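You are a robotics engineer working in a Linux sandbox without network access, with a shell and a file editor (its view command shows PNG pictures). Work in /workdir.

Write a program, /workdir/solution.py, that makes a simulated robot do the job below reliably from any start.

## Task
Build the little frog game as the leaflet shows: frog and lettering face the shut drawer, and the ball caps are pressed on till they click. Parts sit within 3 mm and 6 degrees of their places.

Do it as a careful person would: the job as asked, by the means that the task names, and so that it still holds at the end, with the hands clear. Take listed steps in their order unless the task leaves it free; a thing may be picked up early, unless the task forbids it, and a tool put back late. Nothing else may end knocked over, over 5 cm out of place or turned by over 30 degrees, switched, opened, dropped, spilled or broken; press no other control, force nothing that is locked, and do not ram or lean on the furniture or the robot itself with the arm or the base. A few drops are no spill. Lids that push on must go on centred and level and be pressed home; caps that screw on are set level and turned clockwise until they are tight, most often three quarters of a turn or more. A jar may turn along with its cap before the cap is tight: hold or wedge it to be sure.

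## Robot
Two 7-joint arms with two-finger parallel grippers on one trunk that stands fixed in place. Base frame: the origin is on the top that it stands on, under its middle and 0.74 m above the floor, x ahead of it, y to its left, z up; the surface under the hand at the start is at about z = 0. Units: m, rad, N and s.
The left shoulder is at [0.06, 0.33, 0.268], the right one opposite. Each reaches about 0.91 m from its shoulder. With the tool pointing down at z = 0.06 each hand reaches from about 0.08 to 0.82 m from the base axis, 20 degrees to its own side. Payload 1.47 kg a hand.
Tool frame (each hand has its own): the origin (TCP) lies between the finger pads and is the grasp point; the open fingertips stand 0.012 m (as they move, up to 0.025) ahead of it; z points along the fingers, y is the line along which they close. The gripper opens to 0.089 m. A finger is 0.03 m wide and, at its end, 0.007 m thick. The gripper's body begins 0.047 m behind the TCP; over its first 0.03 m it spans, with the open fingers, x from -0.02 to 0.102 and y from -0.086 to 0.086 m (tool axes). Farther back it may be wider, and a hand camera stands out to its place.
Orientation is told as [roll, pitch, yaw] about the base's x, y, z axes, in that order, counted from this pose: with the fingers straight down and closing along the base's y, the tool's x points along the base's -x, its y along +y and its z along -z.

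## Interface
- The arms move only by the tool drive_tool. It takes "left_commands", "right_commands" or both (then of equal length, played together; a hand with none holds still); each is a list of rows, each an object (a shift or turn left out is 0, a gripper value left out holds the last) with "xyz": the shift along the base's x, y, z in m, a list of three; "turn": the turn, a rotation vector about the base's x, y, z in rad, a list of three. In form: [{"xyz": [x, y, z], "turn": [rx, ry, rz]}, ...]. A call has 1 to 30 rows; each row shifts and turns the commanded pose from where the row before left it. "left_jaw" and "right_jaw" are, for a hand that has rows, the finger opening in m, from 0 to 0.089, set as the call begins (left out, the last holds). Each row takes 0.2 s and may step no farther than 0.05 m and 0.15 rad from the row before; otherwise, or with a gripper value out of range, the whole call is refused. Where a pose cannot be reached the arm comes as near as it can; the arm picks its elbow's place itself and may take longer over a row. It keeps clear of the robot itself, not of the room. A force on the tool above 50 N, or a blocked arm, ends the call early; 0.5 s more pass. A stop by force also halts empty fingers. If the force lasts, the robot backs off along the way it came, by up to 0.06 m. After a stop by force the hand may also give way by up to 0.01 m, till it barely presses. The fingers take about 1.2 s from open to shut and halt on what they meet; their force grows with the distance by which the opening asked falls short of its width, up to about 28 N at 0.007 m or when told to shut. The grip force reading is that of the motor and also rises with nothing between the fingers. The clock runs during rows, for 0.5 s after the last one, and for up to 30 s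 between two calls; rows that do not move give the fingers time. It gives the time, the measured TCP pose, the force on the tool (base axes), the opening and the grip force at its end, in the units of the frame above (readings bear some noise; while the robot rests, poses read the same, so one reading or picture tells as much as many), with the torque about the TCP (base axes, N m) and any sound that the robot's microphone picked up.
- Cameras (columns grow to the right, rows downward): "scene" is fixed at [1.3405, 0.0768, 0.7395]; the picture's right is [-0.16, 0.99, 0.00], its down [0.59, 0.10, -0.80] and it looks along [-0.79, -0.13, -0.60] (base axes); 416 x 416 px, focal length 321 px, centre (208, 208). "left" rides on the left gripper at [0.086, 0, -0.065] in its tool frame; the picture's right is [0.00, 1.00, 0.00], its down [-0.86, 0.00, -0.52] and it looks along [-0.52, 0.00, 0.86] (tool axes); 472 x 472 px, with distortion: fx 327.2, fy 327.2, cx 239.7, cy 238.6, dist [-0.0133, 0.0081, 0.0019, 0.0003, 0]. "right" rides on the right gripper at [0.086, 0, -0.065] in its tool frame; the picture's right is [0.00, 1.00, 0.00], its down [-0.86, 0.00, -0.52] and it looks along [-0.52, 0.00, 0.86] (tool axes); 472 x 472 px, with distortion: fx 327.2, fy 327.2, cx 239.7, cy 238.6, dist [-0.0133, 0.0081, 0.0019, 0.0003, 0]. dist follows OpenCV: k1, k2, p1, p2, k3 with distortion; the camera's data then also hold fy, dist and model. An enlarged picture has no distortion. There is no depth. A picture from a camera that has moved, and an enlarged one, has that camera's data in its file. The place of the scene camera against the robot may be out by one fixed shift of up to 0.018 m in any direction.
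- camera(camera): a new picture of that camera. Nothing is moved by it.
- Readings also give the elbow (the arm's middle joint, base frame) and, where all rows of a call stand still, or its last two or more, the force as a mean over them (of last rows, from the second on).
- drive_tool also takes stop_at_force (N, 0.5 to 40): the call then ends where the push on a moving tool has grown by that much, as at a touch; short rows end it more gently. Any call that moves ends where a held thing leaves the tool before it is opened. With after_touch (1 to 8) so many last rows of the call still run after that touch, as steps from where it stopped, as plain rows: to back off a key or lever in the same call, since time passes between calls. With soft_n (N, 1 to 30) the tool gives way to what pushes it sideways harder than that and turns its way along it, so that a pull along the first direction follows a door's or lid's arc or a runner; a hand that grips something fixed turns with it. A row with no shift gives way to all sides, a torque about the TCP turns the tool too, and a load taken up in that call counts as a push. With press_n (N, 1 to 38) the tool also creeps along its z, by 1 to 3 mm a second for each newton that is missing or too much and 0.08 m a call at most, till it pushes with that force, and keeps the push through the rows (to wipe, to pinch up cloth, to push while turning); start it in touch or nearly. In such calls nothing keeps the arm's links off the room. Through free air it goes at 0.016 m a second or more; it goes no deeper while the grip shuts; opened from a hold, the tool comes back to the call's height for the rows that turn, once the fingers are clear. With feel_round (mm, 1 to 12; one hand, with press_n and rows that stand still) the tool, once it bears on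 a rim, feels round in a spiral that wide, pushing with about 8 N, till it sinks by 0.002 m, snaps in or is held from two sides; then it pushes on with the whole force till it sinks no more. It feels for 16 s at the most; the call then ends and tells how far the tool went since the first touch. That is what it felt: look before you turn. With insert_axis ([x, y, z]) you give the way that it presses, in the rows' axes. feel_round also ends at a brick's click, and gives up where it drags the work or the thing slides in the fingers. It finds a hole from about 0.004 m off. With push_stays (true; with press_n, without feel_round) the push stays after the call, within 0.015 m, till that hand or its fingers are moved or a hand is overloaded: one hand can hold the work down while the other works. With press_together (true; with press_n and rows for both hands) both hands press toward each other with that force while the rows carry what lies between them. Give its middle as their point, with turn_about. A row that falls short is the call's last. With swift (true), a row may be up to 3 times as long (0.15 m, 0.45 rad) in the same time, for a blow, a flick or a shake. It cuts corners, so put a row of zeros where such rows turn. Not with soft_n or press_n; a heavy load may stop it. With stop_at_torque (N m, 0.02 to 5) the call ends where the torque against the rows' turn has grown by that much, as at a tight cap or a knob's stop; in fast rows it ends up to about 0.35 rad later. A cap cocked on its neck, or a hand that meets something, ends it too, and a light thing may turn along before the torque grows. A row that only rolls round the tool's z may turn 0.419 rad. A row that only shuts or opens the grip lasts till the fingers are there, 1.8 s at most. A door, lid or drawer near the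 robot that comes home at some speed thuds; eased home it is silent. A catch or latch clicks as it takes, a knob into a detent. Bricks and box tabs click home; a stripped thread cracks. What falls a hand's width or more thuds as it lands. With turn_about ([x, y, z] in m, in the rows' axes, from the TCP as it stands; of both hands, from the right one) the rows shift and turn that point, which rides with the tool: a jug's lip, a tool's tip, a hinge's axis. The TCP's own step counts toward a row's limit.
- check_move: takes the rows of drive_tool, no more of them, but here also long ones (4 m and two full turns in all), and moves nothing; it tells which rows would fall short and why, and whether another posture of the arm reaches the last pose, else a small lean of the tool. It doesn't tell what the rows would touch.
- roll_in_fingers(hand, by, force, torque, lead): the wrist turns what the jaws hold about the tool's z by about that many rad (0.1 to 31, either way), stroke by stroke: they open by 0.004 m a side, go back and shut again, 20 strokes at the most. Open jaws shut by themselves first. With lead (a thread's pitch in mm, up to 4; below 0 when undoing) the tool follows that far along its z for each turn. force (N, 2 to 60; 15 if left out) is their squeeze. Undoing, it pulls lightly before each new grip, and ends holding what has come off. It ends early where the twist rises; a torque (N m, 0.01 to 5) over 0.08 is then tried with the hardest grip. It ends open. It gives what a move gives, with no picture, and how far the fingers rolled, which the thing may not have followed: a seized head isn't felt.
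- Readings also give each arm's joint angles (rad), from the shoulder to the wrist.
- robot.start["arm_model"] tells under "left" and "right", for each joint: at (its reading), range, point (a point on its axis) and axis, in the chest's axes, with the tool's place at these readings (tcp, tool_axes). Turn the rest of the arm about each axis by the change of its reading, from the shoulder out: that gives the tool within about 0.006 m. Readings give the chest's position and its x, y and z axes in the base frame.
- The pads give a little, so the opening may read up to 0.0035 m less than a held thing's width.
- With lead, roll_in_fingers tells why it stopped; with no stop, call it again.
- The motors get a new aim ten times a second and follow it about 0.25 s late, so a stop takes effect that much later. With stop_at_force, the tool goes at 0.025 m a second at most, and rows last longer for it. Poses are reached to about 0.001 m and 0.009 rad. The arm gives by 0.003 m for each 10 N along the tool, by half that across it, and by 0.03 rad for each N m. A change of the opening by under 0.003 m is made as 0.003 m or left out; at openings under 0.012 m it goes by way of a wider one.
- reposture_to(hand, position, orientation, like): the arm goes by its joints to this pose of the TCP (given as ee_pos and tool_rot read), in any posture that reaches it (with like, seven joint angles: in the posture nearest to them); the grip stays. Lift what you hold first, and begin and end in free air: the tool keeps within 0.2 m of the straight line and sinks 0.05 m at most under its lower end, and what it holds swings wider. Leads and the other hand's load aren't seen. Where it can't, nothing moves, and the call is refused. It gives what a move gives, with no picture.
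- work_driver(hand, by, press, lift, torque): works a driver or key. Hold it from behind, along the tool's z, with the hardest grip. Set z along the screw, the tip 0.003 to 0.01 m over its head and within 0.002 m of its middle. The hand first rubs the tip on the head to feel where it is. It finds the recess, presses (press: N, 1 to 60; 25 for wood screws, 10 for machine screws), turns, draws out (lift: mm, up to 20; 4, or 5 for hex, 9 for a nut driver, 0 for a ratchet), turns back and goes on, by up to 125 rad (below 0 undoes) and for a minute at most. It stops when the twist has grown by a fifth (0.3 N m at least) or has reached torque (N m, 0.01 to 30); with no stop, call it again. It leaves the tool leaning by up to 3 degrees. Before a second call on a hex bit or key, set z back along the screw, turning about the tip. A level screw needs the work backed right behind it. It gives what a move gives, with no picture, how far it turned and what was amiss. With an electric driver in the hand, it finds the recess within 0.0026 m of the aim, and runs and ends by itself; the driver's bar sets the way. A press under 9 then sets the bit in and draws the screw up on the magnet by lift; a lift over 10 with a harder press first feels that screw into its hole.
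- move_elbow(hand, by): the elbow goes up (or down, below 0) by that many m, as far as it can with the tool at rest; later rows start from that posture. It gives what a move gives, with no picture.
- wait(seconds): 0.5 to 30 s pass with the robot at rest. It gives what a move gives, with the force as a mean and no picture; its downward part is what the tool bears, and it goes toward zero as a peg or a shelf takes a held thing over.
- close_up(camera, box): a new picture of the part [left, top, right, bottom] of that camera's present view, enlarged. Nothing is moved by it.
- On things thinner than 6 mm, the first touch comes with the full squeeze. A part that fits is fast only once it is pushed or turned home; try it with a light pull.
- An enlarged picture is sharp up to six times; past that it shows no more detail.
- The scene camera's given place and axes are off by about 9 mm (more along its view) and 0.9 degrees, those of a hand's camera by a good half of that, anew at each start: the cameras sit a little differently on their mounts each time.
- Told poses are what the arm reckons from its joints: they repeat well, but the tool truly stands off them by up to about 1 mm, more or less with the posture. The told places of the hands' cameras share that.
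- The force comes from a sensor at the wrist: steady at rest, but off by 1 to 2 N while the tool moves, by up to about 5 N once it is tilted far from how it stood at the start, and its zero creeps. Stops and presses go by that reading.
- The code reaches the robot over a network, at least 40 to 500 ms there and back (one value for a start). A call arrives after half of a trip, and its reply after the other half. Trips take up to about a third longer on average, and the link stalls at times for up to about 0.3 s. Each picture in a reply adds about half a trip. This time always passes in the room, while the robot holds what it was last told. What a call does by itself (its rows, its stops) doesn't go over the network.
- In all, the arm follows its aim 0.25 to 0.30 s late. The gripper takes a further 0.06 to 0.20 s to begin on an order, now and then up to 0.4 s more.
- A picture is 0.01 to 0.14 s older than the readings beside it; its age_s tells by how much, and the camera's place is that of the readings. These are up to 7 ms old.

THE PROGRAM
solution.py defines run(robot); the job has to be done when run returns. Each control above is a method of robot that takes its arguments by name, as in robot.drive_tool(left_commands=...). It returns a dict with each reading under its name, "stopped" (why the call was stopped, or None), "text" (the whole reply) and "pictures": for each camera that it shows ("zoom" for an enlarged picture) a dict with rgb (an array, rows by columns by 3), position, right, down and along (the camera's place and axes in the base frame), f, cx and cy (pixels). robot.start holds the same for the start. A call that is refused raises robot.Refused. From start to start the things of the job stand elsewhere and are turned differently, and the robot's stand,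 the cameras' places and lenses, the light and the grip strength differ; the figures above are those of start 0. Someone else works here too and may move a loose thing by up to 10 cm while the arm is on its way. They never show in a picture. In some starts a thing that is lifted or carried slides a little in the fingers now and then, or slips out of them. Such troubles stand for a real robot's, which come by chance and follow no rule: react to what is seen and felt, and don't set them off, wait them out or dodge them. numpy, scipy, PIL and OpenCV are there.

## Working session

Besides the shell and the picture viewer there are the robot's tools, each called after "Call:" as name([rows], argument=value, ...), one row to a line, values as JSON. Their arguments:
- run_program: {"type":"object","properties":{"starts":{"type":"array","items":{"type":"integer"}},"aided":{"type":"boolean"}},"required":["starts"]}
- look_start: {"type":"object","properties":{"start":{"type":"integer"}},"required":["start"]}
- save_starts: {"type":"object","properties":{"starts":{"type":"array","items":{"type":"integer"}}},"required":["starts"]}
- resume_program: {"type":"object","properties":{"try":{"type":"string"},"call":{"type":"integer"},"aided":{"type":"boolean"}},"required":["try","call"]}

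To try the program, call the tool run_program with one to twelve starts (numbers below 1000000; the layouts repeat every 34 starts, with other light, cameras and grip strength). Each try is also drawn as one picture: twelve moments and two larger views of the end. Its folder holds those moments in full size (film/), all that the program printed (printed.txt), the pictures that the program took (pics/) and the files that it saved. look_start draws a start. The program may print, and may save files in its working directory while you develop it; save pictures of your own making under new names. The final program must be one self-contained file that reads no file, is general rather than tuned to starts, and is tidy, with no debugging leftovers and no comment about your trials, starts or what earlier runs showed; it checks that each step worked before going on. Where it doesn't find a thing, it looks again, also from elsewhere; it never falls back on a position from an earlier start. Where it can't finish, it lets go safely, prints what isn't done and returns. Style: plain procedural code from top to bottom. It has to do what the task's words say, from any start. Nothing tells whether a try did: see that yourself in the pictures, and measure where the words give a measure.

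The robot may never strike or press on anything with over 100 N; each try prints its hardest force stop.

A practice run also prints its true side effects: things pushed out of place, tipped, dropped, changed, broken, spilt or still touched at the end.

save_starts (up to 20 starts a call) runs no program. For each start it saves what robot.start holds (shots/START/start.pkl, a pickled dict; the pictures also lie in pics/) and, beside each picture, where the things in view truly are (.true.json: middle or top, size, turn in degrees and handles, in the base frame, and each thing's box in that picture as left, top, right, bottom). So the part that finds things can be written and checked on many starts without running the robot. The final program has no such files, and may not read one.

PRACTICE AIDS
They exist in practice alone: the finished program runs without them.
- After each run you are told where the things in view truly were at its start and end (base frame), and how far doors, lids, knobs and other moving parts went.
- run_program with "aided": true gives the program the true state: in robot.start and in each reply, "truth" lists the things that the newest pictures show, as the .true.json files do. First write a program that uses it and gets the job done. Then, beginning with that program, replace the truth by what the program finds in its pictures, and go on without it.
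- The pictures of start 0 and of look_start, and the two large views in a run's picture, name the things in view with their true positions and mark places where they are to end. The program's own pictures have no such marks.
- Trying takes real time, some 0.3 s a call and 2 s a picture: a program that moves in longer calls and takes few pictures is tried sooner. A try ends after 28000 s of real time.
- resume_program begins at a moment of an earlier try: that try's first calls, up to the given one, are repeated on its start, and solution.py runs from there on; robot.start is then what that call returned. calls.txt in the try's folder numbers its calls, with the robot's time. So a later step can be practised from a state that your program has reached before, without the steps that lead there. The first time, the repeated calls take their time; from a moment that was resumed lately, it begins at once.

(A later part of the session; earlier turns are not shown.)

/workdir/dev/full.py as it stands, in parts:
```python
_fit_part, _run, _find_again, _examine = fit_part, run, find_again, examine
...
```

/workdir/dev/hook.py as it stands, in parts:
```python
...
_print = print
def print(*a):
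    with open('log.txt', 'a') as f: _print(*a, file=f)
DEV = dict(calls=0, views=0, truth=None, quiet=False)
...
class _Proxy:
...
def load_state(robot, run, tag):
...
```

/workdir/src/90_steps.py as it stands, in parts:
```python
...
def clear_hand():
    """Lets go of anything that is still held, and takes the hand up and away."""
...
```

```bash
cd /workdir; cat src/80_handling.py
```

```text
# ---------------------------------------------------------------- picking up and putting down

# How freely a fit may move each of these, from hardly to far: (reach, leeway).
BASE_TRIALS = [(3, (1.5, 1.5, 0.4, 0.002, 0.002, 0.008)), (8, (5, 5, 0.5, 0.002, 0.002, 0.03)), (25, on_table(25))]
HOLD_TRIALS = [(3, (0.5, 0.3, 0.4, 0.004, 0.01, 0.004)), (8, (4, 0.5, 4, 0.01, 0.15, 0.01)), (20, (10, 0.5, 10, 0.02, 0.4, 0.02))]
SEAT_TRIALS = [(4, (1, 1, 0.2, 0.004, 0.004, 0.015)), (8, (4, 4, 4, 0.1, 0.1, 0.1))]


def base_fit(name, views, trials, least=30):
    """The case or a rack as the views show it, or None if they don't show that many points of its outline."""
    pose = flat(*WORLD[name]['pose'][:2, 3], yaw_of(WORLD[name]['pose']))
    if name == 'case':
        body = best_fit(body_of(name, pose), views, others_than(name), trials)
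    else:
        body = best_fit(filled(name, pose), views, others_than(name, *contents(name)), trials)
    trace('refit', name, views[0]['camera'], body['score'], sum(m['total'] for m in body['matches']), six(inv(pose) @ body['pose']))
    return body if body['score'] > 0.5 and sum(len(match['points']) for match in body['matches']) > least else None


def refit(name, views, trials=BASE_TRIALS[:2]):
    """Corrects the pose of the case or a rack, and so of all that is in it; tells whether it is seen there."""
    body = base_fit(name, views, trials)
    if body:
        move_base(name, body['pose'])
    return bool(body)


def confirm(name):
    """Looks at a thing from where the hand is and corrects its pose. Gives the name of what isn't seen there, if any."""
    body = WORLD[name]
    if name == 'case':
        return None if refit(name, [look()]) else name
    if body.get('base') or body['kind'] in BOARDS:
        views, base = [look()], body['base']
        base_seen = not base or refit(base, views)
        found = best_fit(body, views, others_than(name), SEAT_TRIALS[:1])
        trace('confirm', name, found['score'], six(inv(body['pose']) @ found['pose']))
        if found['score'] < (0.4 if base_seen else 0.65):
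            return base if base == 'case' and not base_seen else name
        body.update(pose=found['pose'], seat=base and inv(WORLD[base]['pose']) @ found['pose'])
        return None
    middle, radius = extent(body)
    ends = turned([centred(body)], (0, 180) if body['kind'] == 'cap' else (0,))  # from afar, a cap's two ends look alike
    starts = turned(ends, (0, -12, 12, -24, 24, -36, 36))
    found = locate(body['kind'], [look('right', middle, radius + 25)], others_than(name), middle, 20, starts)
    trace('confirm', name, found['merit'], found['score'], six(inv(body['pose']) @ found['pose']))
    if found['merit'] < 0.6:
        return name
    body['pose'] = found['pose']
    return None


def apart(first, second):
    """How far the same thing at two poses lies from itself, at the most."""
    return norm(corners_of(first) - corners_of(second), axis=1).max()


def approach(name, choose):
    """Brings the open hand round a thing, with the grasp that choose gives for where it lies."""
    for _ in range(6):
        grasp = choose()
        if not grasp:
            return None
        trace('grasp', name, grasp['cost'], six(grasp['tool']), grasp['jaw'], grasp.get('swings'))
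        ARM['used'].append((name, grasp['tool']))
        planned = dict(WORLD[name])
        travel(planned['pose'] @ grasp['tool'] @ shift(z=-STAND_OFF), grasp['jaw'])
        lost = confirm(name)
        if lost:
            find_again(lost)
        elif apart(planned, WORLD[name]) < 8:
            goal = WORLD[name]['pose'] @ grasp['tool']
            if not drive([goal @ shift(z=15 - STAND_OFF), goal], stop_at_force=5) and at(goal):
                return grasp
            drive([goal @ shift(z=-STAND_OFF)])
    raise Failed(f'the hand could not get at the {name}')


def flat_in_pads(hold, grasp):
    """The nearest hold that the pads allow: they leave a part free only to slide and turn in their plane."""
    slide = hold @ inv(grasp['hold'])
    return shift(slide[0, 3], 0, slide[2, 3]) @ spin(np.arctan2(slide[0, 2], slide[0, 0]) * Y_AXIS) @ grasp['hold']


def take(name, choose):
    """Grips a thing; gives the grasp, or None if there is none."""
    for _ in range(4):
        grasp = approach(name, choose)
        if not grasp:
            return None
        set_jaw(0)
        if grasp.get('rough') and ARM['width'] > 8:
            grasp.update(span=ARM['width'], width=ARM['width'])
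        if grasp['width'] - 3.5 < ARM['width'] < grasp['span'] + 3.5:
            off = inv(ARM['tool']) @ WORLD[name]['pose'] @ grasp['tool']
            ARM.update(held=name, hold=flat_in_pads(off @ grasp['hold'], grasp), grasp=grasp, heard='')
            WORLD[name]['base'] = None
            return grasp
        let_go(grasp['jaw'], STAND_OFF)
    raise Failed(f'the {name} could not be gripped')


def let_go(width, back=55):
    if ARM['held']:
        move_base(ARM['held'], held_body()['pose'])
        ARM['held'] = None
    set_jaw(width)
    drive([ARM['tool'] @ shift(z=-back)], pace=15, stop_at_force=15)


def check_grip():
    if abs(ARM['width'] - ARM['grasp']['width']) > 0.5 * ARM['grasp']['width'] or 'left the tool' in (ARM['reading']['stopped'] or ''):
        raise Failed(f"the {ARM['held']} slipped from the fingers")


def lift():
    """Lifts the held part off; a board that was pinched at a slant swings into line as it rises."""
    top = corners_of(WORLD[ARM['held']])[:, 2].max()
    drive([raised(ARM['tool'], top + 10) if ARM['grasp'].get('swings') else shift(z=25) @ ARM['tool']], stop_at_force=15)
    check_grip()


def measure_hold(views, trials=HOLD_TRIALS, enough=0.55):
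    """Finds the held part, which may have slid or turned between the pads; short of a good enough fit, it searches widely."""
    ARM['hold'] = flat_in_pads(ARM['hold'], ARM['grasp'])
    part, others, tool = held_body(), others_than(), ARM['tool']
    views = [dict(view, screens=view['screens'][:-1]) for view in views]
    best = best_fit(part, views, others, trials, tool, 0.15)
    trace('hold', len(views), best['score'], six(inv(tool) @ best['pose'] @ inv(part['pose']) @ tool))
    if best['score'] < enough:
        pads = tool @ shift(z=finger_tip(ARM['width']) - 12)
        slides = [pads @ shift(x, 0, z) @ spin(turn * Y_AXIS) @ inv(pads)
                  for x, z in ((0, 0), (-9, 0), (9, 0), (0, 9)) for turn in np.linspace(-0.6, 0.6, 9)]
        slid = max((fit(dict(part, pose=slide @ part['pose']), views, others, *HOLD_TRIALS[1], tool, 0.15) for slide in slides),
                   key=lambda found: found['score'])
        trace('hold wide', slid['score'], six(inv(tool) @ slid['pose'] @ inv(part['pose']) @ tool))
        best = slid if slid['score'] > best['score'] + 0.15 else best
    if best['score'] < 0.35:
        raise Failed(f"the {ARM['held']} isn't seen in the hand")
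    ARM['hold'] = inv(tool) @ best['pose']


def inspect_hold():
    """Shows the held part to the scene camera, which then sees any slide that the hand's camera can't.

    A cap is shown between the fingers, since they hide it from the side; all else is shown broadside.
    """
    turns = (30, -30, 0, 150, -150) if WORLD[ARM['held']]['kind'] == 'cap' else (90, -90, 60, -60, 120, -120)
    place = WORLD['case']['pose'][:3, 3]
    sight = told_eye(ARM['start']['pictures']['scene'])[:3, 3] - place
    poses = [raised(upright(*place, np.arctan2(sight[1], sight[0]) + turn * DEG), 130) for turn in turns]
    points, boxes = obstacles(), moving_boxes()
    for pose in [shift(z=rise) @ pose for rise in (0, 40, 80, 120) for pose in poses]:
        _, room, chain = (each[0] for each in postures([pose]))
        if room > 0.05 and gap_at(points, pose, chain, boxes, 30) > 25:
            travel(pose)
            break
    middle, radius = extent(held_body())
    measure_hold([look(), look('scene', middle, radius + 40)], enough=0.85)


def views_at(base):
    """Views of the held part at the case or rack that it is to go in, lined up with that; none if the case has gone."""
    own = look()
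    middle, radius = extent(held_body())
    seen = ARM['held'] != 'drawer' and refit(base, [own])
    if seen:
        scene = look('scene', middle - [0, 0, 25], radius + 60)
        found = base_fit(base, [scene], [(4, (2, 2, 0.01, 1e-4, 1e-4, 1e-4))], 8)
    else:
        scene = look('scene', extent(WORLD[base])[0], 1.7 * extent(WORLD[base])[1])
        found = base_fit(base, [scene], BASE_TRIALS)
        if not found and base == 'case':
            return []
        if found and base == 'case' and apart(body_of(base, found['pose']), WORLD[base]) > 2:
            move_base(base, found['pose'])
    if found:
        scene['centre'] = scene['centre'] + project(scene, carry(found['pose'] @ inv(WORLD[base]['pose']), middle)) - project(scene, middle)
    return [own, scene]


def follow(way, beyond, force):
    """Moves the held part slowly along a straight way and a little beyond, till it meets something."""
    ahead = unit(way[-1][:3, 3] - way[0][:3, 3])
    drive([pose @ inv(ARM['hold']) for pose in (shift(*ahead * 5) @ way[0], shift(*ahead * beyond) @ way[-1])], 2.5, stop_at_force=force)
    check_grip()
    trace('follow', six(inv(way[-1]) @ held_body()['pose']))


def shortfall(way):
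    """How far the held part stands before the end of a way."""
    return (way[-1] - held_body()['pose'])[:3, 3] @ unit(way[-1][:3, 3] - way[0][:3, 3])


def present_grasp():
    return dict(ARM['grasp'], hold=ARM['hold'])


def hover(name, base, inspected):
    """Brings the held part to the start of its way in, as measured there. Gives that way.

    The cameras may see the part badly there, so a seeming slide is checked in the open.
    """
    for _ in range(6):
        pair = best_pair([present_grasp()], ways_in(name, base), obstacles())
        if not pair:
            raise Failed(f'the {name} has no way in as it is held')
        planned = WORLD[base]['pose']
        travel(pair['way'][0] @ inv(ARM['hold']))
        views = views_at(base)
        if not views:
            find_again(base)
            continue
        before = held_body()
        measure_hold(views, *((HOLD_TRIALS[:1], 0.35) if inspected else ()))
        way = [WORLD[base]['pose'] @ inv(planned) @ pose for pose in pair['way']]
        if not inspected and name != 'drawer' and apart(before, held_body()) > 4:
            inspect_hold()
            inspected = True
        elif apart(held_body(), dict(before, pose=way[0])) < 9:
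            return way
    raise Failed(f'the {name} could not be lined up')


def press_cap(way, may_feel):
    """Presses the held cap on to its pin, for which it may first feel round; tells whether it clicked."""
    down = [0, 0, -1]
    if may_feel and 3 < shortfall(way) < 12 and 'snap' not in ARM['heard']:
        stay(2, press_n=18, feel_round=5, insert_axis=down)
    for force in (12, 20, 28, 38):
        if 'snap' not in ARM['heard'] and abs(shortfall(way)) < 3.5 and norm((way[-1] - held_body()['pose'])[:2, 3]) < 7:
            stay(8, press_n=force, insert_axis=down)
            check_grip()
    trace('pressed', shortfall(way), ARM['heard'])
    return 'snap' in ARM['heard']


NUDGES = [(0, 0), (0, 0), (-1.5, 0), (1.5, 0), (0, -1.5), (0, 1.5), (0, 0), (-1.8, -1.8), (1.8, 1.8), (-1.8, 1.8), (1.8, -1.8)]


def put_in(name, base='case'):
    """Lowers or slides the held part in and lets go; where it catches, it is measured and lined up anew."""
    kind = WORLD[name]['kind']
    for attempt, (x, y) in enumerate(NUDGES[1:] if kind == 'drawer' else NUDGES):
        inspected = attempt in (1, 6) and kind != 'drawer'
        if inspected:
            inspect_hold()
        way = hover(name, base, inspected)
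        nudge = shift(*WORLD[base]['pose'][:3, :3] @ ((y, 0, x) if kind == 'drawer' else (x, y, 0)))
        follow([nudge @ pose for pose in way], *((0, 4) if kind == 'drawer' else (3, 5)))
        seat = inv(WORLD[base]['pose']) @ way[-1]
        drop = min(abs(seat[2, 3] - place[2, 3]) for place in seats(name, base))
        seat = shift(0, -shortfall(way) * (kind == 'drawer'), -drop) @ seat
        if kind == 'drawer':
            went_in = seat[1, 3] > -245
        elif kind == 'cap':
            went_in = press_cap(way, attempt > 0)
        else:
            went_in = shortfall(way) < (9 if base == 'board rack' else min(3, 6.5 - drop))
        if went_in:
            let_go(ARM['grasp']['width'] + 8)
            WORLD[name].update(base=base, seat=seat, pose=WORLD[base]['pose'] @ seat, pressed=True)
            return
        stay(1)
        drive([way[0] @ inv(ARM['hold'])], pace=15, stop_at_force=20)
        check_grip()
    raise Failed(f'the {name} would not go in')


def set_down(pose):
    """Lays the held part on the table."""
    name, way = ARM['held'], way_down(pose)[0][1]
    travel(way[0] @ inv(ARM['hold']))
    with contextlib.suppress(Failed):
        measure_hold([look()])
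    follow(way, 3, 3)
    let_go(ARM['grasp']['jaw'])
    if name == 'frog' and pose[2, 2] < 0.99:
        find_again(name)


def rack_pair(name, choices):
    """The best of the grasps for putting a part back into its rack, if it has one; or for standing it more upright there."""
    body = WORLD[name]
    ways = ways_in(name, body['rack']) if 'rack' in body else []
    ways = [way for way in ways if not body['base'] or way[1][0][2, 2] > body['pose'][2, 2] + 0.5]
    return ways and best_pair(choices, ways, obstacles(name))


def move_aside(name, kept_free):
    """Puts a part back into its rack, or else lays it down at a handy place."""
    def choose():
        body, points = WORLD[name], obstacles(name)
        choices = pickable(name, body['pose'], points, edge_grasps(body['kind']) if body['kind'] in BOARDS else None)
        pair = rack_pair(name, choices)
        if pair or body['kind'] in BOARDS:
            return pair and dict(pair, racked=True)
        pose = place_aside(name, choices, kept_free)
        if pose is not None:
            return best_pair(choices, way_down(pose), points)
        return next(iter(pickable(name, body['pose'], points, rough_grasps(body))), None)

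    grasp = take(name, choose)
    if not grasp:
        raise Failed(f'there is no way to move the {name}')
    lift()
    if grasp.get('swings'):
        inspect_hold()
    if grasp.get('racked'):
        put_in(name, WORLD[name]['rack'])
    elif grasp.get('rough'):
        lay_anywhere(kept_free)
        find_again(name)
    else:
        set_down(grasp['way'][-1])


def lay_anywhere(kept_free=None):
    """Lowers what the hand holds on to a free place of the table, whichever way up it is, and lets go."""
    name = ARM['held']
    spot = free_spots(name, corners_of(WORLD['case']) if kept_free is None else kept_free)[0]
    tool = upright(*spot, 0, azimuth(spot) + PI)
    travel(shift(z=35 - lowest(tool, *moving_boxes())) @ tool)
    drive([shift(z=finger_tip(ARM['width']) + 2) @ tool], 2.5, stop_at_force=3)
    let_go(min(89, ARM['width'] + 14))
    WORLD[name]['lost'] = True


def free_hand():
    """After a mishap: puts away what the hand still holds, or looks for what has fallen out of it."""
    name = ARM['held']
    set_jaw(0)
    if name == 'case':
        let_go(ARM['grasp']['jaw'])
    elif ARM['width'] < 2.5:
        WORLD[name].update(pose=held_body()['pose'], lost=True, pressed='snap' in ARM['heard'])
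        ARM['held'] = None
        find_again(name)
    elif ARM['grasp'].get('stubborn') and WORLD[name]['kind'] not in BOARDS:
        lay_anywhere()
    else:
        ARM['grasp']['stubborn'] = True
        inspect_hold()
        if rack_pair(name, [present_grasp()]):
            return put_in(name, WORLD[name]['rack'])
        pose = None if WORLD[name]['kind'] in BOARDS else place_aside(name, [present_grasp()], corners_of(WORLD['case']))
        if pose is None:
            raise Failed(f'there is no place for the {name}')
        set_down(pose)
```

```bash
cd /workdir; cat src/90_steps.py; cat dev/hook.py dev/full.py dev/drop.py dev/drop_plan.py dev/build.py
```

```text
# ---------------------------------------------------------------- the steps of the leaflet

def check_case():
    """Measures the case anew from above."""
    for _ in visits(lookout(WORLD['case']['pose'][:3, 3], turn) for turn in (140, 220, 60)):
        if refit('case', [look()], BASE_TRIALS[2:]) and not confirm('case'):
            return calibrate_scene()
        find_again('case')
    raise Failed('the case could not be measured')


def walk_case(path):
    start = path[0]
    grasp = take('case', lambda: walking_grasp(path) if apart(WORLD['case'], body_of('case', start)) < 12 else None)
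    if grasp:
        post = inv(grasp['hold'])[:3, 3]
        drive([pose @ inv(ARM['hold']) for pose in strokes_along(grasp['path'], post)], stop_at_force=22)
        let_go(grasp['jaw'])
    check_case()


def clear_lane():
    """Moves small parts and the case till the drawer has a free way in."""
    for _ in range(16):
        path, in_way = plan_lane()
        trace('lane', len(path), six(inv(path[0]) @ path[-1]), in_way)
        if not in_way and len(path) == 1:
            return
        for name in in_way:
            move_aside(name, swept_area(path))
        if len(path) > 1:
            walk_case(path[:14])
        else:
            check_case()
    raise Failed('the way for the drawer could not be cleared')


def fetch(name):
    """Picks a part up so that it can go in; where no grasp allows that, it is first put down at a better place."""
    for _ in range(4):
        if name == 'drawer':
            clear_lane()
        if take(name, lambda: grasp_for(name, ways_in(name))):
            return lift()
        move_aside(name, corners_of(WORLD['case']))
    raise Failed(f'no grasp was found for the {name}')


def shut_drawer():
    """Eases the drawer shut, with the open fingers against its front on both sides of the knob."""
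    def choose():
        way = [WORLD['drawer']['pose'], WORLD['case']['pose'] @ seats('drawer')[0]]
        return grasp_for('drawer', [(0, way)], options=grasps(PINCHES['knob']))

    grasp = approach('drawer', choose)
    if not grasp:
        raise Failed("the drawer's front is out of reach")
    shut = WORLD['case']['pose'] @ seats('drawer')[0]
    drive([shut @ shift(y=-6) @ inv(grasp['hold'])], 3, stop_at_force=5)
    drive([shut @ shift(y=12) @ inv(grasp['hold'])], 1, stop_at_force=3)
    trace('shut', six(inv(shut) @ ARM['tool'] @ grasp['hold']))
    back = shift(*-15 * shut[:3, 1]) @ ARM['tool']
    drive([back, back @ shift(z=-STAND_OFF)], 15)
    WORLD['drawer'].update(seat=seats('drawer')[0], pose=shut)


def at_seat(name):
    """Whether a part, as last seen, is in its place in the case."""
    body, case = WORLD[name], WORLD['case']['pose']
    return any(norm(body['pose'][:3, 3] - (case @ seat)[:3, 3]) < 2.6 and norm(turn_between(body['pose'], case @ seat)) < 9 * DEG
               for seat in seats(name))


LEAST_SCORE = {'bridge': 0.28}  # seen from above, the glossy sides of a bridge look grey


def seen_near_seat(name, views, trials):
    """Corrects the pose of a part in the case; tells whether the views show it."""
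    body = WORLD[name]
    found = best_fit(body, views, others_than(name), trials, WORLD['case']['pose'])
    trace('seat', name, len(views), found['score'], sum(m['total'] for m in found['matches']), six(inv(body['pose']) @ found['pose']))
    seen = found['score'] > LEAST_SCORE.get(body['kind'], 0.5)
    if seen:
        body.update(pose=found['pose'], seat=inv(WORLD['case']['pose']) @ found['pose'])
    return seen


def check_seat(name, views):
    """Makes sure that a part sits in its place, with a closer look where the views leave a doubt."""
    body, planned = WORLD[name], WORLD[name]['seat']
    if seen_near_seat(name, views, SEAT_TRIALS[:1]) and at_seat(name):
        return
    trace('DOUBT', name)
    body.update(seat=planned, pose=WORLD['case']['pose'] @ planned)
    middle, radius = extent(body)
    views = close_views(middle, radius + 70)
    if not refit('case', views[:-1] or views):
        check_case()
    trials = SEAT_TRIALS + [(40, (2, 40, 0.5, 0.004, 0.004, 0.02))] * (name == 'drawer')
    if not seen_near_seat(name, views, trials):
        find_again(name)
    note_base(name)
    if not at_seat(name):
        raise Failed(f"the {name} isn't in its place")


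def note_base(name):
    """Counts a part as being in the case, or not, by where it was last seen. A cap counts only once it was pressed on."""
    body = WORLD[name]
    seat = inv(WORLD['case']['pose']) @ body['pose']
    if name == 'drawer':
        inside = abs(seat[0, 3]) < 6 and -260 < seat[1, 3] < -100 and abs(yaw_of(seat)) < 0.1
    else:
        inside = at_seat(name) and (body['kind'] != 'cap' or body.get('pressed'))
    body.update(base='case' if inside else None, seat=seat, pressed=inside)


def fit_part(name):
    """Does one step of the leaflet; after any mishap it takes stock and tries again."""
    body, trouble = WORLD[name], None
    for _ in range(12):
        try:
            if ARM['held']:
                free_hand()
            if body.get('lost'):
                find_again(name)
            if not body.get('base'):
                note_base(name)
            if body['base'] != 'case':
                fetch(name)
                put_in(name)
            if name == 'drawer' and not at_seat(name):
                shut_drawer()
            views = [look()]
            refit('case', views)
            return check_seat(name, views)
        except (Failed, ARM['robot'].Refused) as mishap:
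            trace('TROUBLE', mishap)
            trouble = mishap
    raise Failed(trouble)


def inspect_game():
    """Looks the finished game over; gives the parts that aren't in their places."""
    views = close_views(*extent(WORLD['case']))
    refit('case', views[:-1] or views)
    amiss = []
    for name in PARTS:
        try:
            check_seat(name, views)
        except Failed:
            amiss.append(name)
    return amiss


def clear_hand():
    """Lets go of anything that is still held, and takes the hand up and away."""
    for release in (free_hand, lay_anywhere):
        if ARM['held']:
            with contextlib.suppress(Failed, ARM['robot'].Refused):
                release()
    with contextlib.suppress(Failed, ARM['robot'].Refused):
        travel(raised(ARM['tool'], 300))


def run(robot):
    begin(robot)
    to_do = list(PARTS)
    try:
        survey()
        for _ in range(3):
            while to_do:
                fit_part(to_do[0])
                to_do.pop(0)
            to_do = inspect_game()
            if not to_do:
                break
    except (Failed, robot.Refused) as trouble:
        print(f'Stopped: {trouble}.')
    clear_hand()
    print('Not done: ' + ', '.join(to_do) + '.' if to_do else 'The game is built.')
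# ---- development hooks
import pickle as _pickle, time as _time, glob as _glob, traceback as _tb
np.set_printoptions(precision=1, suppress=True, linewidth=200)
_print = print
def print(*a):
    with open('log.txt', 'a') as f: _print(*a, file=f)
DEV = dict(calls=0, views=0, truth=None, quiet=False)
def six(T): return np.r_[T[:3,3], Rotation.from_matrix(T[:3,:3]).as_rotvec()/DEG]
_KIND={'game case':'case','score drawer':'drawer','frog':'frog','ball cap':'cap','mill wheel':'wheel','mill post':'post','bridge':'bridge','back board':'back','side board':'side','leaflet':'leaflet'}
def true_body(t):
    k=_KIND[t['name']];c=1000*np.array(t['centre']);T=flat(c[0],c[1],t['yaw']*DEG,c[2])
    if k=='leaflet': return body_of(k,flat(c[0],c[1],t['yaw']*DEG)@shift(0,-96.5,0))
    if k=='cap' and t['tilt']>45: T=T@spin(PI/2*Y_AXIS)
    co=corners_of(body_of(k,np.eye(4)));m=(co.min(0)+co.max(0))/2
    if k=='case': m[2]=88.5
    return body_of(k,T@shift(*-m))
class _Proxy:
    def __init__(s, robot): s._r = robot; s.start = robot.start; s.Refused = robot.Refused
    def __getattr__(s, name):
        f = getattr(s._r, name)
        def call(**kw):
            DEV['calls'] += 1
            r = f(**kw)
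            if r.get('truth'): DEV['truth'] = r['truth']
            if name in ('camera', 'close_up'): return r
            extra = [l for l in r['text'].split('\n') if l.split(':')[0] not in r and 'joints allow' not in l and l.strip()]
            opts = {k: (round(v, 4) if isinstance(v, float) else v) for k, v in kw.items() if 'commands' not in k and k not in ('position', 'orientation', 'like')}
            print('   #%d %.0fs %s' % (DEV['calls'], r['time_s'], name[:5]), len(kw.get('right_commands', [])), opts or '', 1000*np.array(r['right_ee_pos']), 'F', np.array(r['right_force']),
                  'w %.1f' % (1000*r['right_width']), 'j', np.array(r['right_joint angles'])[[2, 6]], (r['stopped'] or '')[:95], extra or '', 'HEARD ' + r['heard'] if r.get('heard') else '')
            return r
        return call
_look = look
def look(camera='right', middle=None, radius=None):
    DEV['truth'] = None
    v = _look(camera, middle, radius); DEV['views'] += 1; v['n'] = DEV['views']
    _pickle.dump(dict(view={k: (x if k != 'rgb' else x.astype(np.float16)) for k, x in v.items() if k not in ('masks', 'screens')}, joints=ARM['reading']['right_joint angles'], tool=ARM['tool'], width=ARM['width'], truth=DEV['truth'], grey=dict(GREY), mount=dict(MOUNT),
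        world={k: _lean(b) for k, b in WORLD.items()}, held=ARM['held'], hold=ARM['hold'], call=DEV['calls']), open('v_%03d.pkl' % DEV['views'], 'wb'))
    print('   #%d view %d %s' % (DEV['calls'], DEV['views'], camera))
    return v
def _lean(b): return {k: x for k, x in b.items() if k not in ('matches', 'pieces')}
def save_state(tag, **more):
    print('=== STATE', tag, 'call', DEV['calls'])
    arm = {k: x for k, x in ARM.items() if k not in ('robot', 'reading')}
    _pickle.dump(dict(arm=arm, world={k: _lean(b) for k, b in WORLD.items()}, mount=MOUNT, grey=GREY, dev=dict(DEV), more=more), open('s_%s.pkl' % tag, 'wb'))
def load_state(robot, run, tag):
    a = str(run).split('.')
    s = _pickle.load(open(_glob.glob('/workdir/runs/%03d_start%s/s_%s.pkl' % (int(a[0]), a[1] if len(a) > 1 else '*', tag))[0], 'rb'))
    ARM.update(s['arm'], robot=robot); ARM.setdefault('heard', ''); ARM.setdefault('used', []); MOUNT.update(s['mount']); GREY.update(s['grey']); DEV.update(s['dev'])
    WORLD.clear(); WORLD.update({k: dict(b, pieces=PIECES[b['kind']]) for k, b in s['world'].items()})
    if 'offset' not in ARM:
        lens = frame(ARM['lens'][:3, :3], LENS_PLACE); ARM.update(lens=lens, offset=(told_eye(ARM['start']['pictures']['right']) @ inv(lens) - forward([ARM['start']['arm_model']['right']['at']])[0][0])[:3, 3])
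    if robot is not None: note(robot.start)
    return s['more']
def trace(*a): print('  *', *[round(float(x), 2) if isinstance(x, float) else x for x in a])
def truth(kind):
    look()
    return [(np.array(t['centre'])*1000, t['yaw'], t.get('tilt')) for t in DEV['truth'] or [] if _KIND[t['name']] == kind]
def load_view(robot, run, tag, n):
    load_state(robot, run, tag); a = str(run).split('.')
    d = _pickle.load(open('/workdir/runs/%03d_start%s/v_%03d.pkl' % (int(a[0]), a[1], n), 'rb'))
    WORLD.clear(); WORLD.update({k: dict(b, pieces=PIECES[b['kind']]) for k, b in d['world'].items()})
    ARM.update(held=d['held'], hold=d['hold']); DEV.update(calls=d['call'], views=n)
    if d['held']: ARM.update(grasp=dict(hold=d['hold'], width=d['width'], jaw=d['width'] + 14, cost=0), origin=dict(WORLD[d['held']]))
_fit_part, _run, _find_again, _examine = fit_part, run, find_again, examine
def fit_part(name):
    save_state(name.replace(' ', ''))
    try: _fit_part(name)
    except Failed as e:
        trace('GAVE UP', name, e, truth(WORLD[name]['kind'])); _print('gave up', name); raise
def run(robot):
    try: _run(_Proxy(robot))
    except Exception: print(_tb.format_exc()); _print('EXC', _tb.format_exc()[-200:])
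    print('=== END')
def find_again(name):
    trace('AGAIN', name); save_state('again%d' % DEV['calls']); old = WORLD[name]['pose']; _find_again(name); trace('AGAIN found', name, six(WORLD[name]['pose']), 'moved', WORLD[name]['pose'][:2, 3] - old[:2, 3])
def examine(name, spot):
    b = _examine(name, spot); trace('AGAIN examined', spot, b['merit'], b['score']); return b
# practice only: lets parts fall on their way, to try the recovery
DROP = dict(parts=[], skip=False, done=set(), rng=None)
exec(open('/workdir/dev/drop_plan.py').read())
class _Skip(Exception): pass
_travel, _fit_part2, _begin, _free_hand = travel, fit_part, begin, free_hand
def begin(robot):
    _begin(robot); seed = int(abs(robot.start['right_ee_pos'][0]) * 1e6 + robot.start['pictures']['scene']['rgb'].sum()) % 100000
    DROP['rng'] = np.random.default_rng(seed); plan_drops(DROP, DROP['rng']); trace('DROPS', DROP['parts'])
def tell(name):
    seen = []
    for cam in ('scene', 'right'):
        look(cam); seen += [str((np.array(t['centre']) * 1000).round()) + ' yaw %s tilt %s' % (t['yaw'], t.get('tilt')) for t in DEV['truth'] or [] if _KIND[t['name']] == WORLD[name]['kind']]
    trace('TRUTH', name, sorted(set(seen)))
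def travel(goal, jaw=None):
    name = ARM['held']
    if name in DROP['parts'] and name not in DROP['done'] and DROP.get('step') == name:
        DROP['done'].add(name); over, down = free_route(goal); poses = thinned(over + down); k = DROP['rng'].integers(1, len(poses) + 1)
        drive(poses[:k]); w = min(89, ARM['width'] + 12) / 1000; trace('DROP', name, k, len(poses), ARM['tool'][:3, 3])
        drive(poses[k:k + 2] or [shift(z=1) @ ARM['tool']], right_jaw=w); stay(5); tell(name)
        raise Failed('DROPPED')
    _travel(goal, jaw)
def free_hand():
    name = ARM['held']
    try: _free_hand()
    finally:
        if DROP['skip'] and name in DROP['done']: tell(name); save_state('fallen_' + name.replace(' ', '')); raise _Skip()
def fit_part(name):
    DROP['step'] = name
    try: _fit_part2(name)
    except _Skip: pass
    except Failed:
        if ARM['held']: raise
        WORLD[name]['lost'] = True; DROP['skip_end'] = True
_inspect_game = inspect_game
def inspect_game(): return [] if DROP['skip'] or DROP.get('skip_end') else _inspect_game()
def plan_drops(D, rng):
    D.update(skip=True, parts=['back', 'side 1', 'side 2'] if rng.random() < 0.6 else ['cap 1', 'cap 2'])
import glob,sys,re
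s=''.join(open(f).read() for f in sorted(glob.glob('/workdir/src/[0-9]*.py')))
if len(sys.argv)==1: s=re.sub(r'(?m)^ +trace\(.*\n','',s)
for f in sys.argv[1:]: s+='\n\n'+open('/workdir/dev/'+f+'.py').read()
compile(s,'solution.py','exec');open('/workdir/solution.py','w').write(s);print(len(s.split('\n')),'lines')
```

```bash
cd /workdir; cat dev/t.py; echo ---; cat dev/t_arg; echo ---; cat dev/full.py; echo ---; cat dev/off.py; echo ---; cat /tmp/s.py; echo ---; cat /tmp/p.py; cat dev/lg.sh; cat dev/sum.py; ls runs | tail -20
```

```text
def run(robot):
    n=int(open('/workdir/dev/t_arg').read().split()[0])
    load_state(_Proxy(robot),'34.%d'%n,'side1')
    name='side 1'
    fetch(name)
    way=hover(name,'case',False)
    R=WORLD['case']['pose'][:3,:3]
    def trial(x,y,force,level,**kw):
        nud=shift(*R@(x,y,0));top=nud@shift(z=level)@way[-1]
        drive([shift(z=6)@top@inv(ARM['hold'])],10,stop_at_force=5)
        drive([shift(z=-9)@top@inv(ARM['hold'])],2.5,stop_at_force=force)
        r=six(inv(top)@held_body()['pose']);f=ARM['force']@R
        drive([shift(z=6)@top@inv(ARM['hold'])],10)
        return r,f
    for force in (5,10):
        for x,y in [(k,0) for k in (0,-1,1,-2,2,-3,3)]+[(0,k) for k in (-1.5,1.5,-3,3)]:
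            r,f=trial(x,y,force,110)
            _print('top',force,x,y,r,f)
        way=hover(name,'case',False)
        _print('hold',six(ARM['hold']@inv(ARM['grasp']['hold'])))
---
13
---
_fit_part, _run, _find_again, _examine = fit_part, run, find_again, examine
def fit_part(name):
    save_state(name.replace(' ', ''))
    try: _fit_part(name)
    except Failed as e:
        trace('GAVE UP', name, e, truth(WORLD[name]['kind'])); _print('gave up', name); raise
def run(robot):
    try: _run(_Proxy(robot))
    except Exception: print(_tb.format_exc()); _print('EXC', _tb.format_exc()[-200:])
    print('=== END')
def find_again(name):
    trace('AGAIN', name); save_state('again%d' % DEV['calls']); old = WORLD[name]['pose']; _find_again(name); trace('AGAIN found', name, six(WORLD[name]['pose']), 'moved', WORLD[name]['pose'][:2, 3] - old[:2, 3])
def examine(name, spot):
    b = _examine(name, spot); trace('AGAIN examined', spot, b['merit'], b['score']); return b
---
"""offline helpers: exec src into this namespace"""
import glob,pickle,sys,time,json
for _f in sorted(glob.glob('/workdir/src/[0-9]*.py')): exec(compile(open(_f).read(),_f,'exec'))
np.set_printoptions(precision=2,suppress=True,linewidth=170)
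def kload(run,tag):
    P=pickle.load(open(glob.glob(f'/workdir/runs/{run}*/k_{tag}.pkl')[0],'rb'));h=P['hand'];r=P['reading']
    hh=h if h!='scene' else 'right'
    T=frame(Rotation.from_euler('xyz',r[hh+'_tool_rot']).as_matrix()@np.diag([-1.,1,-1]),1000*np.array(r[hh+'_ee_pos']))
    if h not in GREY: GREY[h]=table_grey(pickle.load(open('/workdir/shots/0/start.pkl','rb'))['pictures'][h]);MOUNT.setdefault(h,np.eye(4))
    return view_of(P,h,hand_body(T,r[hh+'_width']*1000))
def draw(view,bodies,others=[],size=520,txt='',found=True):
    k=size/view['size'];im=cv2.resize((255*(view['rgb'][:,:,::-1]/255)**.75).astype(np.uint8),(size,size),interpolation=cv2.INTER_CUBIC)
    for b in bodies:
        p,n,c=outline(dict(view,screens=[s for s in view['screens'] if 'kind' not in s]),b,[o for o in others+bodies if o is not b])
        for q in (project(view,carry(b['pose'],p))+.5)*k-.5: cv2.circle(im,tuple((q*16).astype(int)),20,(255,0,255),-1,cv2.LINE_AA,4)
        for m in b.get('matches',[]):
            if m['view'] is view and found:
                for q in (m['pixels']+.5)*k-.5: cv2.circle(im,tuple((q*16).astype(int)),12,(255,255,0),-1,cv2.LINE_AA,4)
    cv2.putText(im,txt,(4,14),0,.5,(0,255,255),1);return im
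def sheet(ims,cols,f='/tmp/a.png'):
    h=max(i.shape[0] for i in ims);w=max(i.shape[1] for i in ims)
    ims=[np.pad(i,((0,h-i.shape[0]),(0,w-i.shape[1]),(0,0))) for i in ims]
    while len(ims)%cols: ims.append(np.zeros_like(ims[0]))
    cv2.imwrite(f,np.vstack([np.hstack(ims[i:i+cols]) for i in range(0,len(ims),cols)]))
def six(T): return np.r_[T[:3,3],Rotation.from_matrix(T[:3,:3]).as_rotvec()/DEG]
def ortho(view,T,lim,px=520,grid=5):
    """view re-projected on the x-y plane of T"""
    a0,a1,b0,b1=lim;s=max(a1-a0,b1-b0)/px
    A,B=np.meshgrid(np.arange(a0,a1,s),np.arange(b1,b0,-s))
    im=sample(view['rgb'],project(view,carry(T,np.dstack([A,B,0*A]))))[:,:,::-1]
    im=(255*(im/255.)**.6).astype(np.uint8).copy();o=im.copy()
    for k in np.arange(np.ceil(a0/grid)*grid,a1,grid):
        x=int(round((k-a0)/s));cv2.line(o,(x,0),(x,9999),(255,255,0),1);[cv2.putText(i,'%g'%k,(x+2,12),0,0.38,(255,0,255),1) for i in(im,o)]
    for k in np.arange(np.ceil(b0/grid)*grid,b1,grid):
        y=int(round((b1-k)/s));cv2.line(o,(0,y),(9999,y),(255,255,0),1);[cv2.putText(i,'%g'%k,(2,y-2),0,0.38,(255,0,255),1) for i in(im,o)]
    return cv2.addWeighted(im,0.75,o,0.25,0)
XZ=spin(PI/2*X_AXIS); YZ=spin(PI/2*Z_AXIS)@XZ
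def rundir(run):
    a=str(run).split('.');return glob.glob('/workdir/runs/%03d_start%s'%(int(a[0]),a[1] if len(a)>1 else '*'))[0]
def startof(run): return int(rundir(run).split('start')[1])
class FakeRobot:
    def __init__(s,n): s.start=pickle.load(open(f'/workdir/shots/{n}/start.pkl','rb'))
KIND={'game case':'case','score drawer':'drawer','frog':'frog','ball cap':'cap','mill wheel':'wheel','mill post':'post','bridge':'bridge','back board':'back','side board':'side','leaflet':'leaflet'}
def true_body(t):
    k=KIND[t['name']];c=1000*np.array(t['centre']);T=flat(c[0],c[1],t['yaw']*DEG,c[2])
    if k=='leaflet': return body_of(k,flat(c[0],c[1],t['yaw']*DEG)@shift(0,-96.5,0))
    if k=='cap' and t['tilt']>45: T=T@spin(PI/2*Y_AXIS)
    co=corners_of(body_of(k,np.eye(4)));m=(co.min(0)+co.max(0))/2
    if k=='case': m[2]=88.5
    return body_of(k,T@shift(*-m))
def truth_of(n):
    return [true_body(t) for t in json.load(open(f'/workdir/shots/{n%34}/pics/000_scene.true.json'))['things']]
def vload(run,n,state=False):
    d=pickle.load(open(rundir(run)+f'/v_{n:03d}.pkl','rb'));v=d['view'];v['rgb']=v['rgb'].astype(np.float32)
    GREY.update(d['grey'])
    if state:
        MOUNT.update(d['mount']);WORLD.clear();WORLD.update({k:body_of(*b) if type(b) is tuple else dict(b,pieces=PIECES[b['kind']]) for k,b in d['world'].items()});ARM.update(held=d['held'],hold=d['hold'],tool=d['tool'],width=d['width'])
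    v['masks']=colour_masks(np.log(v['rgb']+4)-GREY[v['camera']]);v['screens']=[hand_body(d['tool'],d['width'])];v['d']=d
    if v['camera']=='scene' and 'joints' in d:
        if 'start' not in ARM: ARM['start']=FakeRobot(0).start
        v['screens'].append(arm_body(forward([d['joints']])[2][0],d['tool']))
    if d['held']: v['screens'].append(body_of(d['held'].split()[0],d['tool']@d['hold']))
    return v
def sload(run,tag):
    s=pickle.load(open(rundir(run)+f'/s_{tag}.pkl','rb'))
    ARM.update(s['arm']);MOUNT.update(s['mount']);GREY.update(s['grey']);WORLD.clear();WORLD.update({k:dict(b,pieces=PIECES[b['kind']]) for k,b in s['world'].items()});return s['more']
def nviews(run): return len(glob.glob(rundir(run)+'/v_*.pkl'))
SYM={'cap':360,'wheel':180,'post':180,'bridge':180}
def errs(tr):
    o=[]
    for k,b in WORLD.items():
        c=[t for t in tr if t['kind']==b['kind']]
        if not c: continue
        t=min(c,key=lambda t:norm(extent(t)[0]-extent(b)[0]));d=norm(extent(t)[0]-extent(b)[0])
        ax=2 if b['kind']=='cap' else 0
        a=(np.arctan2(*b['pose'][1::-1,ax])-np.arctan2(*t['pose'][1::-1,ax]))/DEG;m=SYM.get(b['kind'],360);a=(a+m/2)%m-m/2
        o.append('%s %.0f/%.0f'%(k,d,a)+('(%.2f)'%b['merit'] if 'merit' in b else '')+(' !!!' if d>8 or abs(a)>12 else ''))
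    return '  '.join(o)+' missing %s'%[p for p in PARTS if p not in WORLD]
def world_from_truth(n):
    begin(FakeRobot(n))
    for b in truth_of(n):
        k=b['kind'];name=k if k in('case','leaflet') else new_name(k)
        if k=='cap': b['pose']=b['pose']@spin(PI*Z_AXIS) if b['pose'][2,0]<0 else b['pose']
        if k in('cap','wheel','frog','drawer'): b['pose'][2,3]-=corners_of(b)[:,2].min()
        WORLD[name]=b
    WORLD['board rack']=body_of('board rack',WORLD['back']['pose']@inv(SLOTS['board rack'][0][1]))
    WORLD['peg rack']=body_of('peg rack',WORLD['post 1']['pose']@inv(SLOTS['peg rack'][0][1]))
---
exec(open('/workdir/dev/off.py').read())
def trace(*a): pass
from multiprocessing import Pool
def job(a):
    run,tag=a;sload(run,tag);name={'side1':'side 1','side2':'side 2'}.get(tag[7:],tag[7:]);b=WORLD[name]
    if b.get('lost'): return
    for k,o in WORLD.items():
        if k!=name and o['kind'] in BOARDS and not o.get('base'): o['lost']=True
    t=time.time();pts=obstacles(name);g=grasp_for(name,ways_in(name))
    ch=pickable(name,b['pose'],pts,edge_grasps(b['kind']));p=rack_pair(name,ch)
    z=corners_of(b)[:,2]
    s='%s %s z %.0f..%.0f tilt %.0f direct %s n %d'%(run,name,z.min(),z.max(),np.arccos(abs(b['pose'][2,1]))/DEG,g and round(g['cost'],1),len(ch))
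    if p: s+=' rack %.1f up %.1f span %.0f at %s elev %.0f put %.0f'%(p['cost'],p['way'][0][2,2],p['span'],inv(p['hold'])[:3,3].round(),np.arcsin(-(b['pose']@p['tool'])[2,2])/DEG,np.arcsin(-(p['way'][0]@inv(p['hold']))[2,2])/DEG)
    return s+' %.0fs'%(time.time()-t)
t=time.time();print(len(edge_grasps('back')),len(edge_grasps('side')),time.time()-t)
jobs=[('38.'+f.split('start')[1][:3],f.split('/s_')[1][:-4]) for f in sorted(glob.glob('runs/038*/s_fallen_[bs]*'))]
for r in Pool(4).imap(job,jobs): print(r,flush=True)
---
import re
def sub(f,a,b,n=1):
    s=open('src/'+f).read();assert s.count(a)>=1,(f,a);assert n==0 or s.count(a)==n,(f,a,s.count(a));open('src/'+f,'w').write(s.replace(a,b))
#!/bin/bash
# lg.sh RUN.START from to : log lines between two calls, shortened
d=$(ls -d /workdir/runs/$(printf %03d ${1%.*})_start${1#*.})
awk -v a=$2 -v b=$3 '{ if (match($0,/^ +#[0-9]+/)) { n=substr($1,2)+0 } if (n>=a && n<=b) print }' $d/log.txt | grep -v "^ *#[0-9]* [0-9]*s drive 1  \[" | sed "s/'stop_at_force'/sf/; s/'right_jaw'/jaw/; s/ (right hand)//; s/the force on the tool changed.*/FORCE/; s/; the commanded.*//; s/  */ /g; s/\[ /[/g" | grep -v "${4:-ZZZZ}" | cut -c1-170
import sys,glob,re
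# sum.py RUN[.START]: the troubles of runs
for a in sys.argv[1:]:
    p=a.split('.')
    for d in sorted(glob.glob('/workdir/runs/%03d_start%s'%(int(p[0]),p[1] if len(p)>1 else '*')),key=lambda d:int(d.split('start')[1])):
        L=open(d+'/log.txt').read().split('\n');print('#####',d.split('/')[-1]);part='';call=''
        for l in L:
            m=re.match(r'\s+#(\d+)',l);call=m.group(1) if m else call
            if l.startswith('=== STATE') and 'again' not in l: part=l.split()[2]
            if re.search(r'TROUBLE|GAVE UP|Error|Failed|left the tool|\* lane|AGAIN|RETRY|blocked|HEARD (?!snap)',l) or re.match(r'  \* seated \S+( \d)? (?!None)[a-z]',l): print(' ',part,'#'+call,l.strip()[:200])
036_start62
036_start63
036_start64
036_start65
036_start66
036_start67
037_start100
037_start101
038_start200
038_start201
038_start202
038_start203
038_start204
038_start205
038_start206
038_start207
038_start208
038_start209
038_start210
038_start211
```

```bash
cd /workdir; cat > dev/t.py <<'EOF'
def run(robot):
    a=open('/workdir/dev/t_arg').read().split()
    load_state(_Proxy(robot),a[0],a[1])
    names=[n.replace('_',' ') for n in a[2:]]
    try:
        for name in names:
            DEV['part']=name
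            _fit_part(name); _print('done',name)
    except Failed as e: _print('FAILED',e)
    except Exception: print(_tb.format_exc()); _print('EXC', _tb.format_exc()[-400:])
    clear_hand()
EOF
echo "38.204 fallen_back back" > dev/t_arg; python dev/build.py hook full t; grep -n "STATE fallen" runs/038_start204/log.txt
```

```text
2166 lines
296:=== STATE fallen_back call 204
352:=== STATE fallen_side1 call 246
394:=== STATE fallen_side2 call 275
```

Call:
resume_program(try="038_start204", call=204, aided=true)

```text
start 204: the program ran to its end; ended at 729 s after 73 calls; force stops 0; side effects: none; picture: runs/039_start204/film.png
truly, at the start (base frame, m): game case middle [0.416, -0.094, 0.089], turned 38.0 degrees; back board middle [0.138, 0.074, 0.07], turned 135.0 degrees; side board middle [0.173, 0.11, 0.053], turned 135.0 degrees; side board middle [0.209, 0.145, 0.053], turned 135.0 degrees; frog middle [0.601, -0.443, 0.033], turned 111.0 degrees; mill post middle [0.368, 0.163, 0.03], turned 135.0 degrees; bridge middle [0.283, 0.247, 0.033], turned -135.0 degrees; mill post middle [0.332, 0.198, 0.03], turned 135.0 degrees; bridge middle [0.23, 0.301, 0.033], turned -135.0 degrees; mill wheel middle [0.632, -0.012, 0.015], turned -143.0 degrees; score drawer middle [0.693, -0.201, 0.019], turned -140.0 degrees; ball cap middle [0.454, -0.32, 0.013], turned 39.0 degrees; ball cap middle [0.808, -0.357, 0.013], turned -92.0 degrees; leaflet middle [0.452, -0.537, 0.133], turned 141.0 degrees
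truly, at the end (base frame, m): game case middle [0.416, -0.094, 0.089], turned 38.0 degrees; back board middle [0.355, -0.016, 0.124], turned 38.0 degrees; side board middle [0.173, 0.11, 0.053], turned 135.0 degrees; side board middle [0.208, 0.145, 0.053], turned 135.0 degrees; frog middle [0.417, -0.094, 0.091], turned 38.0 degrees; mill post middle [0.435, -0.16, 0.072], turned 38.0 degrees; bridge middle [0.362, -0.135, 0.075], turned 38.0 degrees; mill post middle [0.476, -0.129, 0.072], turned -142.0 degrees; bridge middle [0.469, -0.051, 0.075], turned -142.0 degrees; mill wheel middle [0.456, -0.144, 0.088], turned -142.0 degrees; score drawer middle [0.435, -0.116, 0.027], turned 38.0 degrees; ball cap middle [0.549, 0.07, 0.013], turned -90.0 degrees; ball cap middle [0.808, -0.357, 0.013], turned -92.0 degrees
done back
```

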